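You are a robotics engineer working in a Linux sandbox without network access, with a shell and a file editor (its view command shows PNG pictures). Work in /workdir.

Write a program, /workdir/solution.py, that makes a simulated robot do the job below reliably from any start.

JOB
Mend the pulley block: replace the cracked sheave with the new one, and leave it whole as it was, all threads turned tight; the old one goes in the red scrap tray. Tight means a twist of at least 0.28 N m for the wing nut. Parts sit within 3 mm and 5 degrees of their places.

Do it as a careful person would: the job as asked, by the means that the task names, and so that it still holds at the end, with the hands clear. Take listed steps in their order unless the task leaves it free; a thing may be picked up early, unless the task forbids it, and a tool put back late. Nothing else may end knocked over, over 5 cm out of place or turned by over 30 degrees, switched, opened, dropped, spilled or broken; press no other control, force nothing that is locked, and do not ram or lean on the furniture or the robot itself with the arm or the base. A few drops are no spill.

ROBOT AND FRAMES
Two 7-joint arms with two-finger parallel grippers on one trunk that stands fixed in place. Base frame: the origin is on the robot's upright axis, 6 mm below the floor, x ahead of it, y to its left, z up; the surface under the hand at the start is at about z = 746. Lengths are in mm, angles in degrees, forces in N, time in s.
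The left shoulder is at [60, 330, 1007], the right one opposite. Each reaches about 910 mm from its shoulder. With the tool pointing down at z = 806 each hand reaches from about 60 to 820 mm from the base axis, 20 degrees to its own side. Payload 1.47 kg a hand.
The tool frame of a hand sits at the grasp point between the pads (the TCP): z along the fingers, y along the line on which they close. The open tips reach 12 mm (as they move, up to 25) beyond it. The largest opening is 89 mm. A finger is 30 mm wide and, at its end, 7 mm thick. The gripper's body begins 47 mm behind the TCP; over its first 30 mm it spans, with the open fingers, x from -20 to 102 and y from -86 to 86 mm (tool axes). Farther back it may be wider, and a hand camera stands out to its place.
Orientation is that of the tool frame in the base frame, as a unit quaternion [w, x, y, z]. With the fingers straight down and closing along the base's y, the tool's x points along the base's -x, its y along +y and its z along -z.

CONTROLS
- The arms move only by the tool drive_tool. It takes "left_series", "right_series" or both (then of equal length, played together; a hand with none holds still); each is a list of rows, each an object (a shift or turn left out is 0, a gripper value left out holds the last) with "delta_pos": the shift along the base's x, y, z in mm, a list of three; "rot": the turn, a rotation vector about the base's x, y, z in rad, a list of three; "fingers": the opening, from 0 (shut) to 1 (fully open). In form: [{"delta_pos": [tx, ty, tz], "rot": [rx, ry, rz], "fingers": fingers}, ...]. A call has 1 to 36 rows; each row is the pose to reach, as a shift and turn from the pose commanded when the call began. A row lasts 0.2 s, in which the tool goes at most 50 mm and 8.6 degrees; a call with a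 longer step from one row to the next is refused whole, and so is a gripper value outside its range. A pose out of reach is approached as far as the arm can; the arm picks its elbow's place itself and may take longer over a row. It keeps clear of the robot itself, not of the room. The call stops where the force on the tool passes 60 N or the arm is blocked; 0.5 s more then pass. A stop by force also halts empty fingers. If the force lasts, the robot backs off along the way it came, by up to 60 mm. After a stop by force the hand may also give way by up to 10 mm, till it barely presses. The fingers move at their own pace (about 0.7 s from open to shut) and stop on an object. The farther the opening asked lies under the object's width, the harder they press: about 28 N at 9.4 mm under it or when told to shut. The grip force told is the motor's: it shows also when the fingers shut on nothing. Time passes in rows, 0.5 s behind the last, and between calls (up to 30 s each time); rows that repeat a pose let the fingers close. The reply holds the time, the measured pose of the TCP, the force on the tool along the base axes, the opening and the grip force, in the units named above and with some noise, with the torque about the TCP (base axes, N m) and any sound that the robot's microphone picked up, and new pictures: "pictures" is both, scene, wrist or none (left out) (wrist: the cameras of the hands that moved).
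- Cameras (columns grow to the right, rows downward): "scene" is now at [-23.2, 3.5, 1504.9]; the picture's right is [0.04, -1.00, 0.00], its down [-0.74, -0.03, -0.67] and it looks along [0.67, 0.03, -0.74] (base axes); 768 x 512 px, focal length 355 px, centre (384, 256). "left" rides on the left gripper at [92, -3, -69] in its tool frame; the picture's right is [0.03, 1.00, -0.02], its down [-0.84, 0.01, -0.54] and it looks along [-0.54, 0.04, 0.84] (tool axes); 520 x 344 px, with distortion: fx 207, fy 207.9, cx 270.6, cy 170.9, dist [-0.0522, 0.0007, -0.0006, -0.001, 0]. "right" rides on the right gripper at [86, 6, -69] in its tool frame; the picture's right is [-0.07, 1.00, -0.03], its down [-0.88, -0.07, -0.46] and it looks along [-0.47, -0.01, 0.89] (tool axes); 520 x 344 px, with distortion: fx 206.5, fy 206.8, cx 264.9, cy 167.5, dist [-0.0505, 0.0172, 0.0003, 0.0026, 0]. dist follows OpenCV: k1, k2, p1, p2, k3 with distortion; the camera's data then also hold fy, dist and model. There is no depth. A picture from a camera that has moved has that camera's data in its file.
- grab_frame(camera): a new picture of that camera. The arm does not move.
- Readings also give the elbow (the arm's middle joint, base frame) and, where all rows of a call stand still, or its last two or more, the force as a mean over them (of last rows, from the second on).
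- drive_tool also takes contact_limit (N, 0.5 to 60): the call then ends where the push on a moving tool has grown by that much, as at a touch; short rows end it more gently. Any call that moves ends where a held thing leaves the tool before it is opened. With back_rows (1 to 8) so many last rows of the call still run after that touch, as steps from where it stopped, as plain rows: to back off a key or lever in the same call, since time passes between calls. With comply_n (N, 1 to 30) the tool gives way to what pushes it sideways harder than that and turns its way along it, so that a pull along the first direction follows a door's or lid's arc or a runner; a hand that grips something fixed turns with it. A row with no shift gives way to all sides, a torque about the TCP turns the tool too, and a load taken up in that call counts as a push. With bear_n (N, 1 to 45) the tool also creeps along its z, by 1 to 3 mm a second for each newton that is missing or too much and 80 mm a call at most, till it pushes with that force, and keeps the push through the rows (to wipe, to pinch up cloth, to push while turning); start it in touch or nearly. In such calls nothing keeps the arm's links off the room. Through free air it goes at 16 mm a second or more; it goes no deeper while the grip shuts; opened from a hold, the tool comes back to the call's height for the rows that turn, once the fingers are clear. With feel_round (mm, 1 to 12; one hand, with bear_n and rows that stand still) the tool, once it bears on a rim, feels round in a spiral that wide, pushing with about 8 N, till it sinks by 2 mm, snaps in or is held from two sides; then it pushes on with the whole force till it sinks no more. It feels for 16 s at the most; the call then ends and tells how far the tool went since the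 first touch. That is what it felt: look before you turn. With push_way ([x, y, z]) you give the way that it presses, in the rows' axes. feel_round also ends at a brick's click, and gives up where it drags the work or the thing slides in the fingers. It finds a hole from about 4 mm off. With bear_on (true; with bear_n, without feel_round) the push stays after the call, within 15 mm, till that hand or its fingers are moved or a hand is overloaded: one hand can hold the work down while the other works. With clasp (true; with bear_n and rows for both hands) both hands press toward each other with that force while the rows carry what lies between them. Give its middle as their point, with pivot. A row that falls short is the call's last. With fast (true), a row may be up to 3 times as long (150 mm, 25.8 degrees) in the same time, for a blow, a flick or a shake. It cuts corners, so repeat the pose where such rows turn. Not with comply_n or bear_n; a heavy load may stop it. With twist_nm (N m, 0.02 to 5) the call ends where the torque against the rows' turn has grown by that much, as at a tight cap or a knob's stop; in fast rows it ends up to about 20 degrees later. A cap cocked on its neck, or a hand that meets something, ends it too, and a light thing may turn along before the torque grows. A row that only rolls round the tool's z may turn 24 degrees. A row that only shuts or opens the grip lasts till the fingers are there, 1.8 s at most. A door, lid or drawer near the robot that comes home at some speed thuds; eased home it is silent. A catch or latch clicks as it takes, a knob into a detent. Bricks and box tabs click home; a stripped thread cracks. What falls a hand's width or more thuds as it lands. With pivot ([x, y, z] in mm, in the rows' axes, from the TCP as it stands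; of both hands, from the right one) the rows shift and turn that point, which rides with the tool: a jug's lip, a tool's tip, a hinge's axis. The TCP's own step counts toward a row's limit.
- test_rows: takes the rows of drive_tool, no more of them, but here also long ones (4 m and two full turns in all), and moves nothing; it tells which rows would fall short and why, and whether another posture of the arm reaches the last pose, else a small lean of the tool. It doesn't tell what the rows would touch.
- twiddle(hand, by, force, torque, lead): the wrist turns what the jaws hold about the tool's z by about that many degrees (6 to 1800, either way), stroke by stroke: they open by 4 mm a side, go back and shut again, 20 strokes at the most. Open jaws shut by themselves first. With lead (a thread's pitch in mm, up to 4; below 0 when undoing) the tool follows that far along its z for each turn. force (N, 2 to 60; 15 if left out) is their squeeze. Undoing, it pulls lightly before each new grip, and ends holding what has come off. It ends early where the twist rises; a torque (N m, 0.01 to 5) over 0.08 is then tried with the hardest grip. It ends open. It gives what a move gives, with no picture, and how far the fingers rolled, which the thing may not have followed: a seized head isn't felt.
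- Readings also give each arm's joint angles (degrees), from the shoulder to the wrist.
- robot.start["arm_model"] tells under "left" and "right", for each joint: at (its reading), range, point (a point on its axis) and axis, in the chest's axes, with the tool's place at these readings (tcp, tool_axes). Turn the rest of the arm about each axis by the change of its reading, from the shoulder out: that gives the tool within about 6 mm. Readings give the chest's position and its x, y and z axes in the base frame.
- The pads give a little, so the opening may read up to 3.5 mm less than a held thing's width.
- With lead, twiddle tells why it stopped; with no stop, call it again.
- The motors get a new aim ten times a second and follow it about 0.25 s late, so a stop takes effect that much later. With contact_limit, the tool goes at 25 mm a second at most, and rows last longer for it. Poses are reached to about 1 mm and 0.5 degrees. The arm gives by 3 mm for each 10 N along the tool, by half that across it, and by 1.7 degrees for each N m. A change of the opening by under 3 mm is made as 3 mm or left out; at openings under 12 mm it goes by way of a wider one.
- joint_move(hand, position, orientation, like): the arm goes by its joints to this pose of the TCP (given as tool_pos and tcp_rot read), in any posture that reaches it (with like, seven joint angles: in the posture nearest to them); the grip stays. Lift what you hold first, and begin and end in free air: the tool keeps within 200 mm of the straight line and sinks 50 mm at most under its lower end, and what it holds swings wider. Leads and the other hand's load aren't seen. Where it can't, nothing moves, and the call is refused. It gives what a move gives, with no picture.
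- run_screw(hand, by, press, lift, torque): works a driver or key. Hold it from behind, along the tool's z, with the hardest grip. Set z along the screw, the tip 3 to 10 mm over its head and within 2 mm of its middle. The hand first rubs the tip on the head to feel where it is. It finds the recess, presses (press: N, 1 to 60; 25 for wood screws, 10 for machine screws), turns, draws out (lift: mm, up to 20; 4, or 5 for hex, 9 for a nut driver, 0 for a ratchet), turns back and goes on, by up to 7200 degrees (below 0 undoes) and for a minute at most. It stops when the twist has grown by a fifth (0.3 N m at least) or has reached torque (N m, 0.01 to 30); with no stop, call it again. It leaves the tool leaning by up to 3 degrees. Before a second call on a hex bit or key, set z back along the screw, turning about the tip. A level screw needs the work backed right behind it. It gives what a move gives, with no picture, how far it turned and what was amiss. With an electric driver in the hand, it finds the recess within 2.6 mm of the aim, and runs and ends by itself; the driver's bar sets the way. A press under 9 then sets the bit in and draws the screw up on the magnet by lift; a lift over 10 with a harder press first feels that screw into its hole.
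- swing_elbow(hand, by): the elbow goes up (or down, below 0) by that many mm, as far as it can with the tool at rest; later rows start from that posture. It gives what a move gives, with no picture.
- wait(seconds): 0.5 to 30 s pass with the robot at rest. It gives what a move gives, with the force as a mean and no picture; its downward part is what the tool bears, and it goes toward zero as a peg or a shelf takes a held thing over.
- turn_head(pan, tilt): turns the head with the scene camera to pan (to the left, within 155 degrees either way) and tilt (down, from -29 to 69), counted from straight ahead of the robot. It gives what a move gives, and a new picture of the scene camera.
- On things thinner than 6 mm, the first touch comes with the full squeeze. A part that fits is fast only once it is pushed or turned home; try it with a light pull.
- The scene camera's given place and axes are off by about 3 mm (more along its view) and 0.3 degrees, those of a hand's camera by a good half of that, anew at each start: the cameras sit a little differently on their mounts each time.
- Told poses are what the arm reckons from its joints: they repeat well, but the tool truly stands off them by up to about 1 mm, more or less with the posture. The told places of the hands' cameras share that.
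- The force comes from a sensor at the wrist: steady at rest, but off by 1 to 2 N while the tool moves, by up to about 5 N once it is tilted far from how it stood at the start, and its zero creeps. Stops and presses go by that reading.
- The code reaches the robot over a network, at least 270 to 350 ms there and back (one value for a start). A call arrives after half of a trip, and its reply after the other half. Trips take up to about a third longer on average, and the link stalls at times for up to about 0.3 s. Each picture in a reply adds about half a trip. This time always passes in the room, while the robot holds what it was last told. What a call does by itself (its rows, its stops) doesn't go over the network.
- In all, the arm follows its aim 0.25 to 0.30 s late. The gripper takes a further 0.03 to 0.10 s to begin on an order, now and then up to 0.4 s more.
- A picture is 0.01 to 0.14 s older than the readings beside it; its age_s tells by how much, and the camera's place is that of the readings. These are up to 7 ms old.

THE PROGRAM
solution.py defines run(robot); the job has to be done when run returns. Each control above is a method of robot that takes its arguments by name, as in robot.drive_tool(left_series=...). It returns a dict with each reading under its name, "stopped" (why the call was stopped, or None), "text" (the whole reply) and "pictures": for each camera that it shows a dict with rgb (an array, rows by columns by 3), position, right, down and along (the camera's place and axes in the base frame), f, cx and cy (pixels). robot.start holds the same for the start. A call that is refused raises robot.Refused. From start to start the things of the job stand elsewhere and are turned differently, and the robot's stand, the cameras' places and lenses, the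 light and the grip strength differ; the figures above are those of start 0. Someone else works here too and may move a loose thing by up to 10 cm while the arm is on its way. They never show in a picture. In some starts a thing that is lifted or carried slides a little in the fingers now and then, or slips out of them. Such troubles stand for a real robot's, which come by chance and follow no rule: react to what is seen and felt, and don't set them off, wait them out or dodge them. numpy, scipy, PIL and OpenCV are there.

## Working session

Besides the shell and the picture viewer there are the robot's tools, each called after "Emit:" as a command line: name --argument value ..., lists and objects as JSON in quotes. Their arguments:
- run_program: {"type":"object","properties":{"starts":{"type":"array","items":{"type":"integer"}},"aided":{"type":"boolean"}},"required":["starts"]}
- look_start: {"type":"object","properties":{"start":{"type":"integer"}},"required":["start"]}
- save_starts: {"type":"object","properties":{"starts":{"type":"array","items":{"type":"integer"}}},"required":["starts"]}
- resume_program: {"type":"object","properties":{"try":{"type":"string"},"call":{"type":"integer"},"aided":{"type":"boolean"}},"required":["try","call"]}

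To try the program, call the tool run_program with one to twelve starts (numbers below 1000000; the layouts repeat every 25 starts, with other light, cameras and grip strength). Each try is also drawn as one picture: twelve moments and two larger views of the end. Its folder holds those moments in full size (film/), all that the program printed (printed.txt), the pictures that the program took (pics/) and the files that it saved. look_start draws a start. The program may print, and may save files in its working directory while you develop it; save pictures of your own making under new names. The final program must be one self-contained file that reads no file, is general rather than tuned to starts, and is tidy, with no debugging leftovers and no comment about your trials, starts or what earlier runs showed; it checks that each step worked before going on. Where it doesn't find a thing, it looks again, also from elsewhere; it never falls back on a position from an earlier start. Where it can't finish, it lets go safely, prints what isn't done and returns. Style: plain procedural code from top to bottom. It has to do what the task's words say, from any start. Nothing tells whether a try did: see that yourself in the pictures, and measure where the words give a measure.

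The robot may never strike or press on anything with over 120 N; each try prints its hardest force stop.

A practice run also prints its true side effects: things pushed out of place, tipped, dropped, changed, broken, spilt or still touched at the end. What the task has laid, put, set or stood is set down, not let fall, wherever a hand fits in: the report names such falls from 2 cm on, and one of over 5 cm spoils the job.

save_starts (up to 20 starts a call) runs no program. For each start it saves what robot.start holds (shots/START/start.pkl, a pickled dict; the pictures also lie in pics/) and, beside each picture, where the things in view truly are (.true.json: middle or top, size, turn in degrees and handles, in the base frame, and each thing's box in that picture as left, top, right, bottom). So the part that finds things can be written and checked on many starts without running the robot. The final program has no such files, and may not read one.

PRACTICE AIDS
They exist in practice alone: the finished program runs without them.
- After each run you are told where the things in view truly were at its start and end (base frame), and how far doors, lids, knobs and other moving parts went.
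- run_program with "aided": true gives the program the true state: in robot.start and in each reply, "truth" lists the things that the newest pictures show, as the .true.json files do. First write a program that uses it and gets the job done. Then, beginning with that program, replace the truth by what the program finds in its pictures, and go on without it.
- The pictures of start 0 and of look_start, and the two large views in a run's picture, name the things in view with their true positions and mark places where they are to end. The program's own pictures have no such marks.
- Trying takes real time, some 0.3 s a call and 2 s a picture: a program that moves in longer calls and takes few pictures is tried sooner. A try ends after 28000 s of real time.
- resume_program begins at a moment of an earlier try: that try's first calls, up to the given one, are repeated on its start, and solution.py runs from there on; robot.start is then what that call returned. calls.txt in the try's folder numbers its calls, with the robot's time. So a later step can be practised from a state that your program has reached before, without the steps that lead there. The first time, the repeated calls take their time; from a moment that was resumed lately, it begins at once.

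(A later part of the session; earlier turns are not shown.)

Emit:
run_program --starts '[400,401,402,403,404,405,406,407,408,409,410,411]'

```text
start 400: the program ran to its end; ended at 1074 s after 375 calls; force stops 0; side effects: none; picture: runs/034_start400/film.png
truly, at the start (base frame, mm): new sheave middle [571.0, -286.0, 754.0], turned 85.0 degrees; middle cheek middle [664.0, 27.0, 804.0], turned -87.0 degrees; sheave middle [664.0, 27.0, 808.0], turned -87.0 degrees; top cheek middle [664.0, 27.0, 825.0], turned -87.0 degrees; wing nut middle [661.0, 84.0, 844.0], turned -87.0 degrees; wing nut middle [666.0, -30.0, 844.0], turned -87.0 degrees; cracked sheave middle [664.0, 27.0, 780.0], turned -87.0 degrees; red scrap tray inside top [667.0, 396.0, 749.0], turned -97.0 degrees; hook cheek middle [662.0, 65.0, 801.0], turned -87.0 degrees
truly, at the end (base frame, mm): new sheave middle [663.0, 26.0, 780.0], turned 92.0 degrees; middle cheek middle [664.0, 26.0, 804.0], turned -88.0 degrees; sheave middle [663.0, 26.0, 808.0], turned -86.0 degrees; top cheek middle [664.0, 27.0, 825.0], turned -88.0 degrees; wing nut middle [662.0, 83.0, 844.0], turned -172.0 degrees; wing nut middle [665.0, -31.0, 844.0], turned 101.0 degrees; cracked sheave middle [668.0, 396.0, 758.0], turned -16.0 degrees; red scrap tray inside top [667.0, 396.0, 749.0], turned -97.0 degrees; red scrap tray middle [667.0, 396.0, 761.0], turned -97.0 degrees
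tail-end nut to the table: it slipped out of the fingers
middle cheek to the block: it slipped out of the fingers
The block is mended, its nuts are tight at 0.63 and 0.60 N m, and the cracked sheave is in the scrap tray.

start 401: the program ran to its end; ended at 883 s after 322 calls; force stops 0; side effects: none; picture: runs/034_start401/film.png
truly, at the start (base frame, mm): new sheave middle [611.0, -74.0, 755.0], turned 33.0 degrees; middle cheek middle [712.0, 80.0, 805.0], turned -81.0 degrees; sheave middle [712.0, 80.0, 809.0], turned -81.0 degrees; top cheek middle [712.0, 80.0, 826.0], turned -81.0 degrees; wing nut middle [703.0, 136.0, 845.0], turned -81.0 degrees; wing nut middle [721.0, 24.0, 845.0], turned -81.0 degrees; cracked sheave middle [712.0, 80.0, 781.0], turned -81.0 degrees; red scrap tray inside top [676.0, 378.0, 751.0], turned -55.0 degrees; red scrap tray middle [676.0, 378.0, 762.0], turned -55.0 degrees; hook cheek middle [706.0, 118.0, 802.0], turned -81.0 degrees
truly, at the end (base frame, mm): new sheave middle [712.0, 81.0, 781.0], turned 41.0 degrees; middle cheek middle [712.0, 80.0, 805.0], turned -82.0 degrees; sheave middle [712.0, 81.0, 809.0], turned -73.0 degrees; top cheek middle [712.0, 81.0, 826.0], turned -82.0 degrees; wing nut middle [703.0, 137.0, 845.0], turned -161.0 degrees; wing nut middle [720.0, 24.0, 845.0], turned 180.0 degrees; cracked sheave middle [673.0, 376.0, 759.0], turned -138.0 degrees; red scrap tray inside top [676.0, 378.0, 751.0], turned -55.0 degrees; red scrap tray middle [676.0, 378.0, 762.0], turned -55.0 degrees
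The block is mended, its nuts are tight at 0.53 and 0.60 N m, and the cracked sheave is in the scrap tray.

start 402: the program ran to its end; ended at 925 s after 343 calls; force stops 0; side effects: none; picture: runs/034_start402/film.png
truly, at the start (base frame, mm): new sheave middle [629.0, -264.0, 757.0], turned 12.0 degrees; middle cheek middle [674.0, -75.0, 807.0], turned -89.0 degrees; sheave middle [674.0, -75.0, 811.0], turned -89.0 degrees; top cheek middle [674.0, -75.0, 828.0], turned -89.0 degrees; wing nut middle [673.0, -18.0, 847.0], turned -89.0 degrees; wing nut middle [674.0, -132.0, 847.0], turned -89.0 degrees; cracked sheave middle [674.0, -75.0, 783.0], turned -89.0 degrees; red scrap tray inside top [633.0, 179.0, 752.0], turned -100.0 degrees; red scrap tray middle [633.0, 179.0, 764.0], turned -100.0 degrees; hook cheek middle [673.0, -37.0, 804.0], turned -89.0 degrees
truly, at the end (base frame, mm): new sheave middle [673.0, -76.0, 783.0], turned 2.0 degrees; middle cheek middle [674.0, -76.0, 807.0], turned -90.0 degrees; sheave middle [674.0, -76.0, 811.0], turned -90.0 degrees; top cheek middle [674.0, -76.0, 828.0], turned -90.0 degrees; wing nut middle [674.0, -19.0, 847.0], turned 103.0 degrees; wing nut middle [674.0, -133.0, 847.0], turned -84.0 degrees; cracked sheave middle [633.0, 181.0, 761.0], turned -6.0 degrees; red scrap tray inside top [633.0, 179.0, 752.0], turned -100.0 degrees
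The block is mended, its nuts are tight at 0.57 and 0.58 N m, and the cracked sheave is in the scrap tray.

start 403: the program ran to its end; ended at 928 s after 349 calls; force stops 0; side effects: none; picture: runs/034_start403/film.png
truly, at the start (base frame, mm): new sheave middle [824.0, -205.0, 740.0], turned 158.0 degrees; middle cheek middle [696.0, -83.0, 790.0], turned -85.0 degrees; sheave middle [696.0, -83.0, 794.0], turned -85.0 degrees; top cheek middle [696.0, -83.0, 811.0], turned -85.0 degrees; wing nut middle [691.0, -26.0, 830.0], turned -85.0 degrees; wing nut middle [701.0, -140.0, 830.0], turned -85.0 degrees; cracked sheave middle [696.0, -83.0, 766.0], turned -85.0 degrees; red scrap tray inside top [775.0, 229.0, 735.0], turned -82.0 degrees; hook cheek middle [693.0, -45.0, 787.0], turned -85.0 degrees
truly, at the end (base frame, mm): new sheave middle [697.0, -83.0, 766.0], turned 162.0 degrees; middle cheek middle [697.0, -82.0, 790.0], turned -86.0 degrees; sheave middle [697.0, -83.0, 794.0], turned -81.0 degrees; top cheek middle [697.0, -83.0, 811.0], turned -86.0 degrees; wing nut middle [692.0, -26.0, 830.0], turned 100.0 degrees; wing nut middle [701.0, -140.0, 830.0], turned 92.0 degrees; cracked sheave middle [775.0, 227.0, 744.0], turned 13.0 degrees; red scrap tray inside top [775.0, 229.0, 735.0], turned -82.0 degrees
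The block is mended, its nuts are tight at 0.54 and 0.62 N m, and the cracked sheave is in the scrap tray.

start 404: the program ran to its end; ended at 1014 s after 355 calls; force stops 0; side effects: none; picture: runs/034_start404/film.png
truly, at the start (base frame, mm): new sheave middle [546.0, -435.0, 751.0], turned -75.0 degrees; middle cheek middle [634.0, -52.0, 801.0], turned -90.0 degrees; sheave middle [634.0, -52.0, 805.0], turned -90.0 degrees; top cheek middle [634.0, -52.0, 822.0], turned -90.0 degrees; wing nut middle [634.0, 5.0, 841.0], turned -90.0 degrees; wing nut middle [634.0, -109.0, 841.0], turned -90.0 degrees; cracked sheave middle [634.0, -52.0, 777.0], turned -90.0 degrees; red scrap tray inside top [736.0, 248.0, 747.0], turned -134.0 degrees; hook cheek middle [634.0, -14.0, 798.0], turned -90.0 degrees
truly, at the end (base frame, mm): new sheave middle [634.0, -52.0, 777.0], turned -76.0 degrees; middle cheek middle [634.0, -51.0, 801.0], turned -91.0 degrees; sheave middle [634.0, -52.0, 805.0], turned -91.0 degrees; top cheek middle [634.0, -52.0, 822.0], turned -91.0 degrees; wing nut middle [635.0, 5.0, 841.0], turned -179.0 degrees; wing nut middle [633.0, -109.0, 841.0], turned 102.0 degrees; cracked sheave middle [728.0, 252.0, 755.0], turned -48.0 degrees; red scrap tray inside top [736.0, 248.0, 747.0], turned -134.0 degrees; red scrap tray middle [736.0, 248.0, 758.0], turned -134.0 degrees
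The block is mended, its nuts are tight at 0.58 and 0.54 N m, and the cracked sheave is in the scrap tray.

start 405: the program ran to its end; ended at 944 s after 337 calls; force stops 0; side effects: none; picture: runs/034_start405/film.png
truly, at the start (base frame, mm): new sheave middle [702.0, -243.0, 752.0], turned -94.0 degrees; middle cheek middle [696.0, 89.0, 802.0], turned -83.0 degrees; sheave middle [696.0, 89.0, 806.0], turned -83.0 degrees; top cheek middle [696.0, 89.0, 823.0], turned -83.0 degrees; wing nut middle [688.0, 145.0, 842.0], turned -83.0 degrees; wing nut middle [703.0, 32.0, 842.0], turned -83.0 degrees; cracked sheave middle [696.0, 89.0, 778.0], turned -83.0 degrees; red scrap tray inside top [696.0, 395.0, 748.0], turned -95.0 degrees; hook cheek middle [691.0, 127.0, 799.0], turned -83.0 degrees; red scrap tray middle [696.0, 395.0, 759.0], turned -95.0 degrees
truly, at the end (base frame, mm): new sheave middle [696.0, 89.0, 778.0], turned -86.0 degrees; middle cheek middle [696.0, 89.0, 802.0], turned -84.0 degrees; sheave middle [696.0, 89.0, 806.0], turned -77.0 degrees; top cheek middle [696.0, 90.0, 823.0], turned -83.0 degrees; wing nut middle [689.0, 146.0, 842.0], turned -163.0 degrees; wing nut middle [702.0, 32.0, 842.0], turned -167.0 degrees; cracked sheave middle [698.0, 393.0, 756.0], turned -16.0 degrees; red scrap tray inside top [696.0, 395.0, 748.0], turned -95.0 degrees; red scrap tray middle [696.0, 395.0, 759.0], turned -95.0 degrees
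The block is mended, its nuts are tight at 0.53 and 0.51 N m, and the cracked sheave is in the scrap tray.

start 406: the program ran to its end; ended at 919 s after 340 calls; force stops 0; side effects: none; picture: runs/034_start406/film.png
truly, at the start (base frame, mm): new sheave middle [707.0, -281.0, 742.0], turned -81.0 degrees; middle cheek middle [711.0, -89.0, 792.0], turned -98.0 degrees; sheave middle [711.0, -89.0, 796.0], turned -98.0 degrees; top cheek middle [711.0, -89.0, 813.0], turned -98.0 degrees; wing nut middle [719.0, -33.0, 832.0], turned -98.0 degrees; wing nut middle [704.0, -146.0, 832.0], turned -98.0 degrees; cracked sheave middle [711.0, -89.0, 768.0], turned -98.0 degrees; red scrap tray inside top [716.0, 218.0, 738.0], turned -87.0 degrees; hook cheek middle [716.0, -51.0, 789.0], turned -98.0 degrees
truly, at the end (base frame, mm): new sheave middle [711.0, -90.0, 768.0], turned -140.0 degrees; middle cheek middle [711.0, -89.0, 792.0], turned -98.0 degrees; sheave middle [711.0, -90.0, 796.0], turned -105.0 degrees; top cheek middle [710.0, -90.0, 813.0], turned -98.0 degrees; wing nut middle [720.0, -33.0, 832.0], turned 97.0 degrees; wing nut middle [703.0, -146.0, 832.0], turned -89.0 degrees; cracked sheave middle [703.0, 222.0, 746.0], turned 2.0 degrees; red scrap tray inside top [716.0, 218.0, 738.0], turned -87.0 degrees; red scrap tray middle [716.0, 218.0, 749.0], turned -87.0 degrees
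The block is mended, its nuts are tight at 0.55 and 0.60 N m, and the cracked sheave is in the scrap tray.

start 407: the program ran to its end; ended at 949 s after 353 calls; force stops 0; side effects: none; picture: runs/034_start407/film.png
truly, at the start (base frame, mm): new sheave middle [652.0, -328.0, 755.0], turned -177.0 degrees; middle cheek middle [679.0, -115.0, 805.0], turned -88.0 degrees; sheave middle [679.0, -115.0, 809.0], turned -88.0 degrees; top cheek middle [679.0, -115.0, 826.0], turned -88.0 degrees; wing nut middle [676.0, -58.0, 845.0], turned -88.0 degrees; wing nut middle [681.0, -172.0, 845.0], turned -88.0 degrees; cracked sheave middle [679.0, -115.0, 781.0], turned -88.0 degrees; red scrap tray inside top [722.0, 228.0, 750.0], turned -98.0 degrees; hook cheek middle [677.0, -77.0, 802.0], turned -88.0 degrees; red scrap tray middle [722.0, 228.0, 762.0], turned -98.0 degrees
truly, at the end (base frame, mm): new sheave middle [679.0, -114.0, 781.0], turned -177.0 degrees; middle cheek middle [679.0, -114.0, 805.0], turned -88.0 degrees; sheave middle [679.0, -114.0, 809.0], turned -82.0 degrees; top cheek middle [678.0, -115.0, 826.0], turned -88.0 degrees; wing nut middle [677.0, -58.0, 845.0], turned 98.0 degrees; wing nut middle [680.0, -171.0, 845.0], turned -88.0 degrees; cracked sheave middle [721.0, 229.0, 759.0], turned -5.0 degrees; red scrap tray inside top [722.0, 228.0, 750.0], turned -98.0 degrees; red scrap tray middle [722.0, 228.0, 762.0], turned -98.0 degrees
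tail-end nut to the block: it slipped out of the fingers
The block is mended, its nuts are tight at 0.59 and 0.58 N m, and the cracked sheave is in the scrap tray.

start 408: the program ran to its end; ended at 1089 s after 394 calls; force stops 0; side effects: none; picture: runs/034_start408/film.png
truly, at the start (base frame, mm): new sheave middle [759.0, -238.0, 744.0], turned 20.0 degrees; middle cheek middle [690.0, -109.0, 794.0], turned -94.0 degrees; sheave middle [690.0, -109.0, 798.0], turned -94.0 degrees; top cheek middle [690.0, -109.0, 815.0], turned -94.0 degrees; wing nut middle [694.0, -52.0, 834.0], turned -94.0 degrees; wing nut middle [685.0, -165.0, 834.0], turned -94.0 degrees; cracked sheave middle [690.0, -109.0, 770.0], turned -94.0 degrees; red scrap tray inside top [767.0, 153.0, 740.0], turned -104.0 degrees; hook cheek middle [693.0, -70.0, 791.0], turned -94.0 degrees
truly, at the end (base frame, mm): new sheave middle [689.0, -108.0, 770.0], turned 135.0 degrees; middle cheek middle [689.0, -107.0, 794.0], turned -95.0 degrees; sheave middle [689.0, -108.0, 798.0], turned -98.0 degrees; top cheek middle [689.0, -107.0, 815.0], turned -95.0 degrees; wing nut middle [695.0, -51.0, 834.0], turned 97.0 degrees; wing nut middle [684.0, -165.0, 834.0], turned 98.0 degrees; cracked sheave middle [766.0, 152.0, 748.0], turned -160.0 degrees; red scrap tray inside top [767.0, 153.0, 740.0], turned -104.0 degrees
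The block is mended, its nuts are tight at 0.70 and 0.52 N m, and the cracked sheave is in the scrap tray.

start 409: the program ran to its end; ended at 1000 s after 354 calls; force stops 0; side effects: none; picture: runs/034_start409/film.png
truly, at the start (base frame, mm): new sheave middle [709.0, -213.0, 747.0], turned 152.0 degrees; middle cheek middle [675.0, 13.0, 797.0], turned -93.0 degrees; sheave middle [675.0, 13.0, 801.0], turned -93.0 degrees; top cheek middle [676.0, 13.0, 818.0], turned -93.0 degrees; wing nut middle [678.0, 70.0, 837.0], turned -93.0 degrees; wing nut middle [673.0, -44.0, 837.0], turned -93.0 degrees; cracked sheave middle [675.0, 13.0, 773.0], turned -93.0 degrees; red scrap tray inside top [656.0, 275.0, 743.0], turned -108.0 degrees; red scrap tray middle [656.0, 275.0, 754.0], turned -108.0 degrees; hook cheek middle [677.0, 51.0, 794.0], turned -93.0 degrees
truly, at the end (base frame, mm): new sheave middle [675.0, 13.0, 773.0], turned 148.0 degrees; middle cheek middle [675.0, 14.0, 797.0], turned -93.0 degrees; sheave middle [675.0, 13.0, 801.0], turned -96.0 degrees; top cheek middle [675.0, 13.0, 818.0], turned -93.0 degrees; wing nut middle [679.0, 70.0, 837.0], turned -166.0 degrees; wing nut middle [672.0, -44.0, 837.0], turned 105.0 degrees; cracked sheave middle [657.0, 275.0, 751.0], turned -27.0 degrees; red scrap tray inside top [656.0, 275.0, 743.0], turned -108.0 degrees; red scrap tray middle [656.0, 275.0, 754.0], turned -108.0 degrees
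The block is mended, its nuts are tight at 0.53 and 0.57 N m, and the cracked sheave is in the scrap tray.

start 410: the program ran to its end; ended at 903 s after 338 calls; force stops 0; side effects: none; picture: runs/034_start410/film.png
truly, at the start (base frame, mm): new sheave middle [540.0, -217.0, 757.0], turned -83.0 degrees; middle cheek middle [688.0, -182.0, 807.0], turned -92.0 degrees; sheave middle [688.0, -182.0, 811.0], turned -92.0 degrees; top cheek middle [688.0, -182.0, 828.0], turned -92.0 degrees; wing nut middle [690.0, -125.0, 847.0], turned -92.0 degrees; wing nut middle [685.0, -239.0, 847.0], turned -92.0 degrees; cracked sheave middle [688.0, -182.0, 783.0], turned -92.0 degrees; red scrap tray inside top [654.0, 126.0, 753.0], turned -79.0 degrees; red scrap tray middle [654.0, 126.0, 764.0], turned -79.0 degrees; hook cheek middle [689.0, -144.0, 804.0], turned -92.0 degrees
truly, at the end (base frame, mm): new sheave middle [687.0, -183.0, 783.0], turned -87.0 degrees; middle cheek middle [688.0, -183.0, 807.0], turned -93.0 degrees; sheave middle [688.0, -182.0, 811.0], turned -95.0 degrees; top cheek middle [688.0, -182.0, 828.0], turned -93.0 degrees; wing nut middle [691.0, -126.0, 847.0], turned 102.0 degrees; wing nut middle [685.0, -239.0, 847.0], turned -96.0 degrees; cracked sheave middle [650.0, 124.0, 761.0], turned 7.0 degrees; red scrap tray inside top [654.0, 126.0, 753.0], turned -79.0 degrees
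The block is mended, its nuts are tight at 0.50 and 0.57 N m, and the cracked sheave is in the scrap tray.

start 411: the program ran to its end; ended at 1024 s after 364 calls; force stops 0; side effects: none; picture: runs/034_start411/film.png
truly, at the start (base frame, mm): new sheave middle [584.0, 12.0, 746.0], turned -72.0 degrees; middle cheek middle [703.0, 128.0, 796.0], turned -82.0 degrees; sheave middle [703.0, 128.0, 800.0], turned -82.0 degrees; top cheek middle [703.0, 128.0, 817.0], turned -82.0 degrees; wing nut middle [695.0, 185.0, 836.0], turned -82.0 degrees; wing nut middle [711.0, 72.0, 836.0], turned -82.0 degrees; cracked sheave middle [703.0, 128.0, 772.0], turned -82.0 degrees; red scrap tray inside top [791.0, 438.0, 742.0], turned -96.0 degrees; hook cheek middle [698.0, 166.0, 793.0], turned -82.0 degrees
truly, at the end (base frame, mm): new sheave middle [703.0, 128.0, 772.0], turned 31.0 degrees; middle cheek middle [703.0, 127.0, 796.0], turned -83.0 degrees; sheave middle [703.0, 128.0, 800.0], turned -75.0 degrees; top cheek middle [704.0, 128.0, 817.0], turned -82.0 degrees; wing nut middle [696.0, 185.0, 836.0], turned -163.0 degrees; wing nut middle [711.0, 72.0, 836.0], turned -170.0 degrees; cracked sheave middle [791.0, 446.0, 750.0], turned -3.0 degrees; red scrap tray inside top [791.0, 438.0, 742.0], turned -96.0 degrees; red scrap tray middle [791.0, 438.0, 753.0], turned -96.0 degrees
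middle cheek to the table: it slipped out of the fingers
new sheave to the block: it slipped out of the fingers
The block is mended, its nuts are tight at 0.62 and 0.59 N m, and the cracked sheave is in the scrap tray.
```

View /workdir/runs/034_start411/film.png

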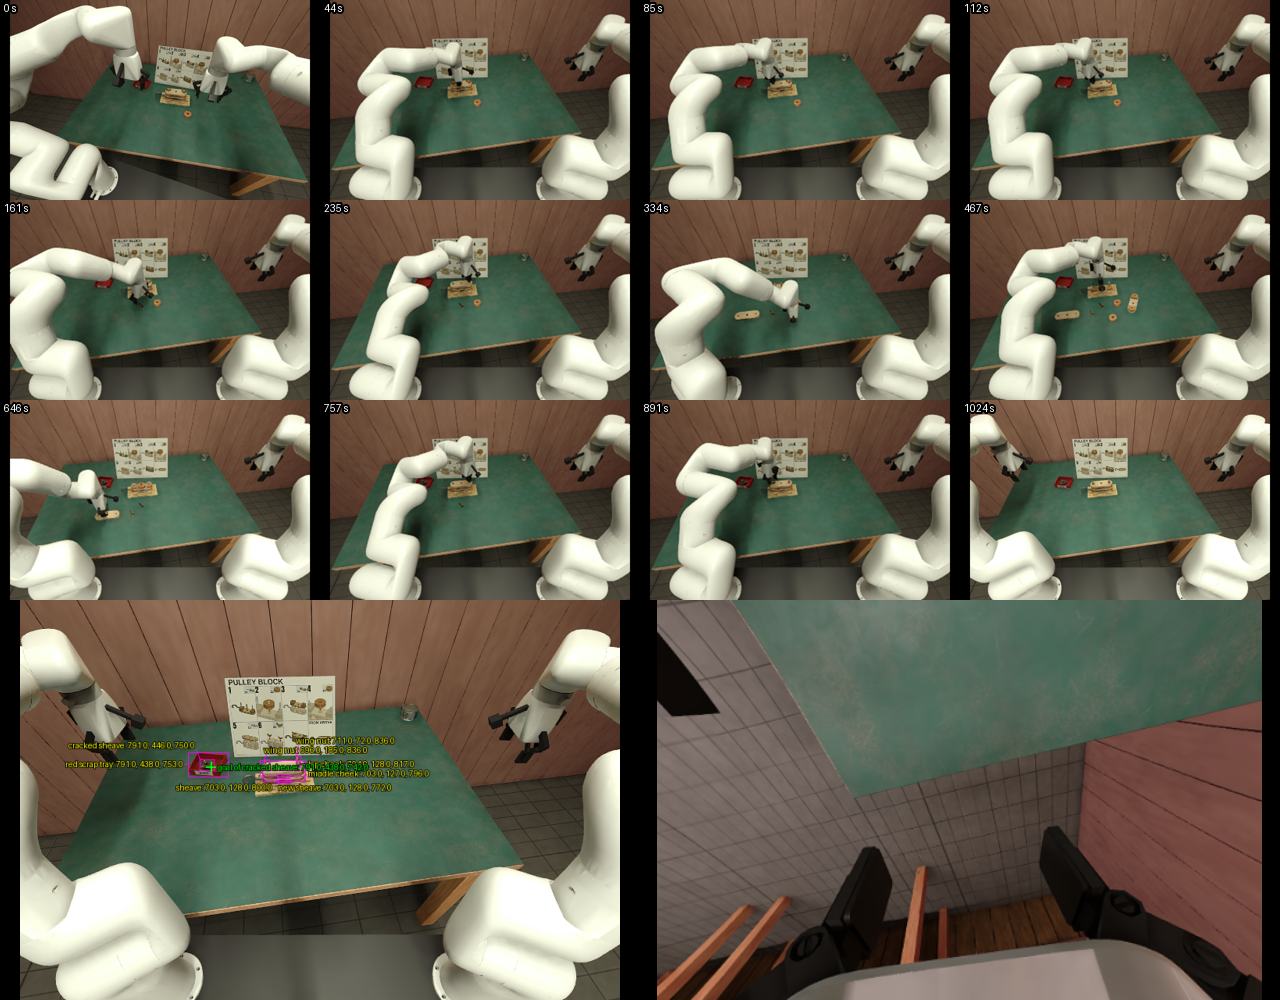

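```bash
cd /workdir && ls runs/034_start411 && cat runs/034_start411/printed.txt | head
```

```text
calls.txt
film
film.png
pics
printed.txt
solution.py
middle cheek to the table: it slipped out of the fingers
new sheave to the block: it slipped out of the fingers
The block is mended, its nuts are tight at 0.62 and 0.59 N m, and the cracked sheave is in the scrap tray.
```

Emit:
run_program --starts '[3000,3003,3055]'

```text
start 3000: the program ran to its end; ended at 1718 s after 1602 calls; force stops 0; side effects: none; picture: runs/035_start3000/film.png
truly, at the start (base frame, mm): new sheave middle [571.0, -285.0, 754.0], turned 85.0 degrees; middle cheek middle [664.0, 27.0, 804.0], turned -87.0 degrees; sheave middle [664.0, 27.0, 808.0], turned -87.0 degrees; top cheek middle [664.0, 27.0, 825.0], turned -87.0 degrees; wing nut middle [661.0, 84.0, 844.0], turned -87.0 degrees; wing nut middle [666.0, -30.0, 844.0], turned -87.0 degrees; cracked sheave middle [664.0, 27.0, 780.0], turned -87.0 degrees; red scrap tray inside top [667.0, 396.0, 749.0], turned -97.0 degrees; red scrap tray middle [667.0, 396.0, 761.0], turned -97.0 degrees; hook cheek middle [662.0, 65.0, 801.0], turned -87.0 degrees
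truly, at the end (base frame, mm): new sheave middle [664.0, 27.0, 780.0], turned 89.0 degrees; middle cheek middle [664.0, 27.0, 804.0], turned -88.0 degrees; sheave middle [664.0, 27.0, 808.0], turned -85.0 degrees; top cheek middle [664.0, 28.0, 825.0], turned -88.0 degrees; wing nut middle [662.0, 84.0, 844.0], turned -170.0 degrees; wing nut middle [665.0, -30.0, 844.0], turned 100.0 degrees; cracked sheave middle [669.0, 398.0, 758.0], turned -5.0 degrees; red scrap tray inside top [667.0, 396.0, 749.0], turned -97.0 degrees; red scrap tray middle [667.0, 396.0, 761.0], turned -97.0 degrees
The block is mended, its nuts are tight at 0.55 and 0.59 N m, and the cracked sheave is in the scrap tray.

start 3003: the program ran to its end; ended at 2393 s after 2957 calls; force stops 0; side effects: none; picture: runs/035_start3003/film.png
truly, at the start (base frame, mm): new sheave middle [824.0, -205.0, 740.0], turned 158.0 degrees; middle cheek middle [696.0, -83.0, 790.0], turned -85.0 degrees; sheave middle [696.0, -83.0, 794.0], turned -85.0 degrees; top cheek middle [696.0, -83.0, 811.0], turned -85.0 degrees; wing nut middle [691.0, -26.0, 830.0], turned -85.0 degrees; wing nut middle [701.0, -140.0, 830.0], turned -85.0 degrees; cracked sheave middle [696.0, -83.0, 766.0], turned -85.0 degrees; red scrap tray inside top [775.0, 229.0, 735.0], turned -82.0 degrees; hook cheek middle [693.0, -45.0, 787.0], turned -85.0 degrees
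truly, at the end (base frame, mm): new sheave middle [696.0, -83.0, 766.0], turned 152.0 degrees; middle cheek middle [696.0, -83.0, 790.0], turned -85.0 degrees; sheave middle [695.0, -83.0, 794.0], turned -80.0 degrees; top cheek middle [696.0, -83.0, 811.0], turned -84.0 degrees; wing nut middle [691.0, -26.0, 830.0], turned 101.0 degrees; wing nut middle [701.0, -140.0, 830.0], turned 100.0 degrees; cracked sheave middle [773.0, 230.0, 744.0], turned 15.0 degrees; red scrap tray inside top [775.0, 229.0, 735.0], turned -82.0 degrees
The block is mended, its nuts are tight at 0.69 and 0.51 N m, and the cracked sheave is in the scrap tray.

start 3055: the program ran to its end; ended at 1806 s after 1979 calls; force stops 0; side effects: none; picture: runs/035_start3055/film.png
truly, at the start (base frame, mm): new sheave middle [702.0, -243.0, 752.0], turned -94.0 degrees; middle cheek middle [696.0, 89.0, 802.0], turned -83.0 degrees; sheave middle [696.0, 89.0, 806.0], turned -83.0 degrees; top cheek middle [696.0, 89.0, 823.0], turned -83.0 degrees; wing nut middle [688.0, 145.0, 842.0], turned -83.0 degrees; wing nut middle [703.0, 32.0, 842.0], turned -83.0 degrees; cracked sheave middle [696.0, 89.0, 778.0], turned -83.0 degrees; red scrap tray inside top [696.0, 395.0, 748.0], turned -95.0 degrees; hook cheek middle [691.0, 127.0, 799.0], turned -83.0 degrees; red scrap tray middle [696.0, 395.0, 759.0], turned -95.0 degrees
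truly, at the end (base frame, mm): new sheave middle [695.0, 89.0, 778.0], turned -89.0 degrees; middle cheek middle [696.0, 89.0, 802.0], turned -84.0 degrees; sheave middle [695.0, 88.0, 806.0], turned -82.0 degrees; top cheek middle [696.0, 89.0, 823.0], turned -84.0 degrees; wing nut middle [689.0, 145.0, 842.0], turned -163.0 degrees; wing nut middle [702.0, 32.0, 842.0], turned -167.0 degrees; cracked sheave middle [699.0, 392.0, 756.0], turned 3.0 degrees; red scrap tray inside top [696.0, 395.0, 748.0], turned -95.0 degrees; red scrap tray middle [696.0, 395.0, 759.0], turned -95.0 degrees
The block is mended, its nuts are tight at 0.65 and 0.50 N m, and the cracked sheave is in the scrap tray.
```

```bash
cd /workdir && rm -rf runs/035_*/pics && cmp solution.py solution_v5.py
```

```text
(no output)
```

Emit:
run_program --starts '[412,413,414,415,416,417,418,419,420,421,423,424]'

```text
start 412: the program ran to its end; ended at 1018 s after 355 calls; force stops 0; side effects: none; picture: runs/036_start412/film.png
truly, at the start (base frame, mm): new sheave middle [641.0, -318.0, 757.0], turned 176.0 degrees; middle cheek middle [681.0, 26.0, 807.0], turned -86.0 degrees; sheave middle [681.0, 26.0, 811.0], turned -86.0 degrees; top cheek middle [681.0, 26.0, 828.0], turned -86.0 degrees; wing nut middle [677.0, 83.0, 847.0], turned -86.0 degrees; wing nut middle [685.0, -31.0, 847.0], turned -86.0 degrees; cracked sheave middle [681.0, 26.0, 783.0], turned -86.0 degrees; red scrap tray inside top [858.0, 265.0, 753.0], turned -105.0 degrees; hook cheek middle [678.0, 65.0, 804.0], turned -86.0 degrees
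truly, at the end (base frame, mm): new sheave middle [682.0, 26.0, 783.0], turned -178.0 degrees; middle cheek middle [681.0, 25.0, 807.0], turned -87.0 degrees; sheave middle [682.0, 26.0, 811.0], turned -83.0 degrees; top cheek middle [682.0, 26.0, 828.0], turned -87.0 degrees; wing nut middle [678.0, 83.0, 847.0], turned 39.0 degrees; wing nut middle [684.0, -31.0, 847.0], turned -80.0 degrees; cracked sheave middle [858.0, 272.0, 761.0], turned -6.0 degrees; red scrap tray inside top [858.0, 265.0, 753.0], turned -105.0 degrees
The block is mended, its nuts are tight at 0.54 and 0.61 N m, and the cracked sheave is in the scrap tray.

start 413: the program ran to its end; ended at 929 s after 343 calls; force stops 0; side effects: none; picture: runs/036_start413/film.png
truly, at the start (base frame, mm): new sheave middle [647.0, -246.0, 751.0], turned 152.0 degrees; middle cheek middle [708.0, 73.0, 801.0], turned -84.0 degrees; sheave middle [708.0, 73.0, 805.0], turned -84.0 degrees; top cheek middle [708.0, 73.0, 822.0], turned -84.0 degrees; wing nut middle [701.0, 130.0, 841.0], turned -84.0 degrees; wing nut middle [714.0, 17.0, 841.0], turned -84.0 degrees; cracked sheave middle [708.0, 73.0, 777.0], turned -84.0 degrees; red scrap tray inside top [615.0, 318.0, 747.0], turned -79.0 degrees; red scrap tray middle [615.0, 318.0, 758.0], turned -79.0 degrees; hook cheek middle [704.0, 111.0, 798.0], turned -84.0 degrees
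truly, at the end (base frame, mm): new sheave middle [708.0, 72.0, 777.0], turned 156.0 degrees; middle cheek middle [709.0, 73.0, 801.0], turned -84.0 degrees; sheave middle [708.0, 72.0, 805.0], turned -78.0 degrees; top cheek middle [708.0, 73.0, 822.0], turned -85.0 degrees; wing nut middle [702.0, 130.0, 841.0], turned -161.0 degrees; wing nut middle [714.0, 16.0, 841.0], turned -175.0 degrees; cracked sheave middle [615.0, 319.0, 755.0], turned 7.0 degrees; red scrap tray inside top [616.0, 318.0, 747.0], turned -79.0 degrees; red scrap tray middle [616.0, 318.0, 758.0], turned -79.0 degrees
The block is mended, its nuts are tight at 0.51 and 0.53 N m, and the cracked sheave is in the scrap tray.

start 414: the program ran to its end; ended at 985 s after 355 calls; force stops 0; side effects: none; picture: runs/036_start414/film.png
truly, at the start (base frame, mm): new sheave middle [598.0, -282.0, 756.0], turned -143.0 degrees; middle cheek middle [666.0, -11.0, 806.0], turned -88.0 degrees; sheave middle [666.0, -11.0, 810.0], turned -88.0 degrees; top cheek middle [666.0, -11.0, 827.0], turned -88.0 degrees; wing nut middle [664.0, 46.0, 846.0], turned -88.0 degrees; wing nut middle [668.0, -68.0, 846.0], turned -88.0 degrees; cracked sheave middle [666.0, -11.0, 782.0], turned -88.0 degrees; red scrap tray inside top [778.0, 293.0, 752.0], turned -82.0 degrees; hook cheek middle [665.0, 27.0, 803.0], turned -88.0 degrees
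truly, at the end (base frame, mm): new sheave middle [666.0, -10.0, 782.0], turned -142.0 degrees; middle cheek middle [667.0, -11.0, 806.0], turned -89.0 degrees; sheave middle [667.0, -11.0, 810.0], turned -87.0 degrees; top cheek middle [666.0, -11.0, 827.0], turned -89.0 degrees; wing nut middle [665.0, 46.0, 846.0], turned -173.0 degrees; wing nut middle [667.0, -68.0, 846.0], turned 106.0 degrees; cracked sheave middle [783.0, 290.0, 760.0], turned 6.0 degrees; red scrap tray inside top [778.0, 293.0, 752.0], turned -82.0 degrees; red scrap tray middle [778.0, 293.0, 763.0], turned -82.0 degrees
The block is mended, its nuts are tight at 0.52 and 0.51 N m, and the cracked sheave is in the scrap tray.

start 415: the program ran to its end; ended at 949 s after 345 calls; force stops 0; side effects: none; picture: runs/036_start415/film.png
truly, at the start (base frame, mm): new sheave middle [564.0, -277.0, 752.0], turned 19.0 degrees; middle cheek middle [677.0, -63.0, 802.0], turned -90.0 degrees; sheave middle [677.0, -63.0, 806.0], turned -90.0 degrees; top cheek middle [677.0, -63.0, 823.0], turned -90.0 degrees; wing nut middle [678.0, -6.0, 842.0], turned -90.0 degrees; wing nut middle [677.0, -120.0, 842.0], turned -90.0 degrees; cracked sheave middle [677.0, -63.0, 778.0], turned -90.0 degrees; red scrap tray inside top [716.0, 183.0, 748.0], turned -76.0 degrees; red scrap tray middle [716.0, 183.0, 759.0], turned -76.0 degrees; hook cheek middle [678.0, -25.0, 799.0], turned -90.0 degrees
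truly, at the end (base frame, mm): new sheave middle [677.0, -63.0, 778.0], turned 19.0 degrees; middle cheek middle [677.0, -63.0, 802.0], turned -90.0 degrees; sheave middle [677.0, -63.0, 806.0], turned -90.0 degrees; top cheek middle [676.0, -64.0, 823.0], turned -90.0 degrees; wing nut middle [677.0, -7.0, 842.0], turned 105.0 degrees; wing nut middle [677.0, -121.0, 842.0], turned 96.0 degrees; cracked sheave middle [717.0, 185.0, 756.0], turned 15.0 degrees; red scrap tray inside top [716.0, 183.0, 748.0], turned -76.0 degrees
The block is mended, its nuts are tight at 0.53 and 0.64 N m, and the cracked sheave is in the scrap tray.

start 416: the program ran to its end; ended at 906 s after 340 calls; force stops 0; side effects: none; picture: runs/036_start416/film.png
truly, at the start (base frame, mm): new sheave middle [568.0, -270.0, 747.0], turned 105.0 degrees; middle cheek middle [718.0, -184.0, 797.0], turned -104.0 degrees; sheave middle [718.0, -184.0, 801.0], turned -104.0 degrees; top cheek middle [718.0, -184.0, 818.0], turned -104.0 degrees; wing nut middle [732.0, -128.0, 837.0], turned -104.0 degrees; wing nut middle [704.0, -239.0, 837.0], turned -104.0 degrees; cracked sheave middle [718.0, -184.0, 773.0], turned -104.0 degrees; red scrap tray inside top [756.0, 113.0, 743.0], turned -119.0 degrees; hook cheek middle [728.0, -146.0, 794.0], turned -104.0 degrees
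truly, at the end (base frame, mm): new sheave middle [718.0, -184.0, 773.0], turned 90.0 degrees; middle cheek middle [718.0, -183.0, 797.0], turned -105.0 degrees; sheave middle [718.0, -184.0, 801.0], turned -119.0 degrees; top cheek middle [719.0, -184.0, 818.0], turned -105.0 degrees; wing nut middle [733.0, -129.0, 837.0], turned 95.0 degrees; wing nut middle [704.0, -239.0, 837.0], turned -92.0 degrees; cracked sheave middle [758.0, 114.0, 751.0], turned -43.0 degrees; red scrap tray inside top [756.0, 113.0, 743.0], turned -119.0 degrees
The block is mended, its nuts are tight at 0.53 and 0.52 N m, and the cracked sheave is in the scrap tray.

start 417: the program ran to its end; ended at 959 s after 355 calls; force stops 0; side effects: none; picture: runs/036_start417/film.png
truly, at the start (base frame, mm): new sheave middle [680.0, -244.0, 757.0], turned 17.0 degrees; middle cheek middle [678.0, -56.0, 807.0], turned -89.0 degrees; sheave middle [678.0, -56.0, 811.0], turned -89.0 degrees; top cheek middle [678.0, -56.0, 828.0], turned -89.0 degrees; wing nut middle [677.0, 1.0, 847.0], turned -89.0 degrees; wing nut middle [680.0, -113.0, 847.0], turned -89.0 degrees; cracked sheave middle [678.0, -56.0, 783.0], turned -89.0 degrees; red scrap tray inside top [700.0, 239.0, 753.0], turned -63.0 degrees; hook cheek middle [677.0, -17.0, 804.0], turned -89.0 degrees; red scrap tray middle [700.0, 239.0, 764.0], turned -63.0 degrees
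truly, at the end (base frame, mm): new sheave middle [678.0, -55.0, 783.0], turned 48.0 degrees; middle cheek middle [679.0, -55.0, 807.0], turned -89.0 degrees; sheave middle [678.0, -56.0, 811.0], turned -88.0 degrees; top cheek middle [679.0, -56.0, 828.0], turned 91.0 degrees; wing nut middle [677.0, 1.0, 847.0], turned 108.0 degrees; wing nut middle [679.0, -113.0, 847.0], turned 98.0 degrees; cracked sheave middle [701.0, 239.0, 761.0], turned -150.0 degrees; red scrap tray inside top [700.0, 239.0, 753.0], turned -63.0 degrees; red scrap tray middle [700.0, 239.0, 764.0], turned -63.0 degrees
top cheek to the block: it slipped out of the fingers
The block is mended, its nuts are tight at 0.50 and 0.54 N m, and the cracked sheave is in the scrap tray.

start 418: the program ran to its end; ended at 1009 s after 364 calls; force stops 0; side effects: none; picture: runs/036_start418/film.png
truly, at the start (base frame, mm): new sheave middle [544.0, -174.0, 745.0], turned -89.0 degrees; middle cheek middle [721.0, -166.0, 795.0], turned -83.0 degrees; sheave middle [721.0, -166.0, 799.0], turned -83.0 degrees; top cheek middle [721.0, -166.0, 816.0], turned -83.0 degrees; wing nut middle [715.0, -109.0, 835.0], turned -83.0 degrees; wing nut middle [728.0, -222.0, 835.0], turned -83.0 degrees; cracked sheave middle [721.0, -166.0, 771.0], turned -83.0 degrees; red scrap tray inside top [619.0, 140.0, 741.0], turned -91.0 degrees; red scrap tray middle [619.0, 140.0, 752.0], turned -91.0 degrees; hook cheek middle [717.0, -128.0, 792.0], turned -83.0 degrees
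truly, at the end (base frame, mm): new sheave middle [721.0, -166.0, 771.0], turned -83.0 degrees; middle cheek middle [721.0, -166.0, 795.0], turned -84.0 degrees; sheave middle [721.0, -166.0, 799.0], turned -77.0 degrees; top cheek middle [721.0, -166.0, 816.0], turned -83.0 degrees; wing nut middle [715.0, -109.0, 835.0], turned 95.0 degrees; wing nut middle [727.0, -223.0, 835.0], turned 85.0 degrees; cracked sheave middle [620.0, 140.0, 749.0], turned 24.0 degrees; red scrap tray inside top [619.0, 140.0, 741.0], turned -91.0 degrees
hook-end nut to the table: it slipped out of the fingers
lower sheave to the tray: it slipped out of the fingers
The block is mended, its nuts are tight at 0.53 and 0.60 N m, and the cracked sheave is in the scrap tray.

start 419: the program ran to its end; ended at 1008 s after 368 calls; force stops 0; side effects: none; picture: runs/036_start419/film.png
truly, at the start (base frame, mm): new sheave middle [664.0, -341.0, 744.0], turned 146.0 degrees; middle cheek middle [649.0, -1.0, 794.0], turned -90.0 degrees; sheave middle [649.0, -1.0, 798.0], turned -90.0 degrees; top cheek middle [649.0, -1.0, 815.0], turned -90.0 degrees; wing nut middle [648.0, 56.0, 834.0], turned -90.0 degrees; wing nut middle [649.0, -58.0, 834.0], turned -90.0 degrees; cracked sheave middle [649.0, -1.0, 770.0], turned -90.0 degrees; red scrap tray inside top [688.0, 341.0, 740.0], turned -88.0 degrees; red scrap tray middle [688.0, 341.0, 751.0], turned -88.0 degrees
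truly, at the end (base frame, mm): new sheave middle [649.0, -1.0, 770.0], turned 147.0 degrees; middle cheek middle [648.0, 0.0, 794.0], turned -91.0 degrees; sheave middle [648.0, -1.0, 798.0], turned -90.0 degrees; top cheek middle [648.0, -1.0, 815.0], turned -90.0 degrees; wing nut middle [649.0, 56.0, 834.0], turned -174.0 degrees; wing nut middle [648.0, -58.0, 834.0], turned 105.0 degrees; cracked sheave middle [688.0, 341.0, 748.0], turned -1.0 degrees; red scrap tray inside top [688.0, 341.0, 740.0], turned -88.0 degrees; red scrap tray middle [688.0, 341.0, 751.0], turned -88.0 degrees
middle cheek to the block: it slipped out of the fingers
The block is mended, its nuts are tight at 0.59 and 0.52 N m, and the cracked sheave is in the scrap tray.

start 420: the program ran to its end; ended at 1042 s after 378 calls; force stops 0; side effects: none; picture: runs/036_start420/film.png
truly, at the start (base frame, mm): new sheave middle [727.0, -275.0, 744.0], turned -175.0 degrees; middle cheek middle [649.0, -93.0, 794.0], turned -88.0 degrees; sheave middle [649.0, -93.0, 798.0], turned -88.0 degrees; top cheek middle [649.0, -93.0, 815.0], turned -88.0 degrees; wing nut middle [648.0, -36.0, 834.0], turned -88.0 degrees; wing nut middle [651.0, -150.0, 834.0], turned -88.0 degrees; cracked sheave middle [649.0, -93.0, 770.0], turned -88.0 degrees; red scrap tray inside top [669.0, 203.0, 740.0], turned -107.0 degrees; hook cheek middle [648.0, -54.0, 791.0], turned -88.0 degrees
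truly, at the end (base frame, mm): middle cheek middle [649.0, -93.0, 794.0], turned -89.0 degrees; sheave middle [649.0, -93.0, 798.0], turned -87.0 degrees; top cheek middle [650.0, -93.0, 815.0], turned -89.0 degrees; wing nut middle [648.0, -36.0, 834.0], turned 108.0 degrees; wing nut middle [650.0, -150.0, 834.0], turned 100.0 degrees; cracked sheave middle [675.0, 205.0, 748.0], turned -52.0 degrees; red scrap tray inside top [669.0, 203.0, 740.0], turned -107.0 degrees; red scrap tray middle [669.0, 203.0, 751.0], turned -107.0 degrees
middle cheek to the table: it slipped out of the fingers
new sheave to the block: it slipped out of the fingers
The block is mended, its nuts are tight at 0.51 and 0.50 N m, and the cracked sheave is in the scrap tray.

start 421: the program ran to its end; ended at 996 s after 353 calls; force stops 0; side effects: none; picture: runs/036_start421/film.png
truly, at the start (base frame, mm): new sheave middle [657.0, -204.0, 748.0], turned 179.0 degrees; middle cheek middle [701.0, -31.0, 798.0], turned -98.0 degrees; sheave middle [701.0, -31.0, 802.0], turned -98.0 degrees; top cheek middle [701.0, -31.0, 819.0], turned -98.0 degrees; wing nut middle [709.0, 26.0, 838.0], turned -98.0 degrees; wing nut middle [692.0, -87.0, 838.0], turned -98.0 degrees; cracked sheave middle [701.0, -31.0, 774.0], turned -98.0 degrees; red scrap tray inside top [725.0, 230.0, 744.0], turned -111.0 degrees; hook cheek middle [706.0, 7.0, 795.0], turned -98.0 degrees
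truly, at the end (base frame, mm): new sheave middle [700.0, -30.0, 774.0], turned 160.0 degrees; middle cheek middle [701.0, -29.0, 798.0], turned -99.0 degrees; sheave middle [701.0, -30.0, 802.0], turned -108.0 degrees; top cheek middle [701.0, -30.0, 819.0], turned -99.0 degrees; wing nut middle [710.0, 26.0, 838.0], turned -174.0 degrees; wing nut middle [692.0, -86.0, 838.0], turned -86.0 degrees; cracked sheave middle [726.0, 230.0, 752.0], turned -29.0 degrees; red scrap tray inside top [725.0, 230.0, 744.0], turned -111.0 degrees; red scrap tray middle [725.0, 230.0, 755.0], turned -111.0 degrees
The block is mended, its nuts are tight at 0.57 and 0.60 N m, and the cracked sheave is in the scrap tray.

start 423: the program ran to its end; ended at 902 s after 339 calls; force stops 0; side effects: none; picture: runs/036_start423/film.png
truly, at the start (base frame, mm): new sheave middle [489.0, -239.0, 757.0], turned 0.0 degrees; middle cheek middle [705.0, -140.0, 807.0], turned -100.0 degrees; sheave middle [705.0, -140.0, 811.0], turned -100.0 degrees; top cheek middle [705.0, -140.0, 828.0], turned -100.0 degrees; wing nut middle [715.0, -83.0, 847.0], turned -100.0 degrees; wing nut middle [696.0, -196.0, 847.0], turned -100.0 degrees; cracked sheave middle [705.0, -140.0, 783.0], turned -100.0 degrees; red scrap tray inside top [730.0, 165.0, 753.0], turned -143.0 degrees; red scrap tray middle [730.0, 165.0, 764.0], turned -143.0 degrees
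truly, at the end (base frame, mm): new sheave middle [705.0, -140.0, 783.0], turned -13.0 degrees; middle cheek middle [706.0, -140.0, 807.0], turned -101.0 degrees; sheave middle [706.0, -140.0, 811.0], turned -113.0 degrees; top cheek middle [706.0, -139.0, 828.0], turned -100.0 degrees; wing nut middle [715.0, -84.0, 847.0], turned 95.0 degrees; wing nut middle [695.0, -196.0, 847.0], turned -92.0 degrees; cracked sheave middle [731.0, 165.0, 761.0], turned -66.0 degrees; red scrap tray inside top [730.0, 165.0, 753.0], turned -143.0 degrees
The block is mended, its nuts are tight at 0.56 and 0.67 N m, and the cracked sheave is in the scrap tray.

start 424: the program ran to its end; ended at 955 s after 340 calls; force stops 0; side effects: none; picture: runs/036_start424/film.png
truly, at the start (base frame, mm): new sheave middle [604.0, -65.0, 739.0], turned 66.0 degrees; middle cheek middle [735.0, -125.0, 789.0], turned -83.0 degrees; sheave middle [735.0, -125.0, 793.0], turned -83.0 degrees; top cheek middle [735.0, -125.0, 810.0], turned -83.0 degrees; wing nut middle [728.0, -69.0, 829.0], turned -83.0 degrees; wing nut middle [741.0, -182.0, 829.0], turned -83.0 degrees; cracked sheave middle [735.0, -125.0, 765.0], turned -83.0 degrees; red scrap tray inside top [703.0, 179.0, 735.0], turned -38.0 degrees; red scrap tray middle [703.0, 179.0, 746.0], turned -38.0 degrees
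truly, at the end (base frame, mm): new sheave middle [734.0, -126.0, 765.0], turned 112.0 degrees; middle cheek middle [734.0, -127.0, 789.0], turned -83.0 degrees; sheave middle [734.0, -127.0, 793.0], turned -77.0 degrees; top cheek middle [734.0, -127.0, 810.0], turned -83.0 degrees; wing nut middle [727.0, -69.0, 829.0], turned 98.0 degrees; wing nut middle [741.0, -183.0, 829.0], turned 87.0 degrees; cracked sheave middle [703.0, 178.0, 743.0], turned -118.0 degrees; red scrap tray inside top [703.0, 179.0, 735.0], turned -38.0 degrees
The block is mended, its nuts are tight at 0.55 and 0.61 N m, and the cracked sheave is in the scrap tray.
```

```bash
cd /workdir && ls runs/036_start420/pics | grep png | tr '\n' ' '; echo; ls runs/036_start417/pics | grep png | tr '\n' ' '; echo; grep -n -i "left the tool\|slip" runs/036_start420/calls.txt runs/036_start417/calls.txt | cut -c1-250; sed -n 1,5p runs/036_start420/calls.txt | cut -c1-250
```

```text
000_left.png 000_right.png 000_scene.png 005_scene.png 006_scene.png 009_right.png 011_right.png 014_right.png 022_right.png 079_right.png 082_right.png 130_right.png 132_right.png 145_right.png 147_right.png 148_right.png 150_right.png 163_right.png 165_right.png 176_right.png 178_right.png 181_right.png 183_right.png 186_right.png 200_left.png 208_left.png 209_scene.png 215_left.png 218_right.png 229_right.png 231_right.png 234_right.png 246_right.png 258_right.png 260_right.png 272_right.png 274_right.png 286_right.png 288_right.png 299_right.png 302_right.png 367_right.png 369_right.png 429_right.png 
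000_left.png 000_right.png 000_scene.png 007_scene.png 008_scene.png 011_right.png 013_right.png 016_right.png 024_right.png 080_right.png 083_right.png 131_right.png 133_right.png 146_right.png 148_right.png 149_right.png 151_right.png 163_right.png 166_right.png 178_right.png 180_right.png 194_left.png 201_left.png 208_left.png 211_right.png 223_right.png 225_right.png 237_right.png 240_right.png 251_right.png 254_right.png 263_right.png 265_right.png 267_right.png 270_right.png 281_right.png 283_right.png 343_right.png 345_right.png 405_right.png 
1 3.2 s drive_tool
2 7.3 s drive_tool
3 10.5 s joint_move
4 11.9 s turn_head
5 12.5 s grab_frame
```

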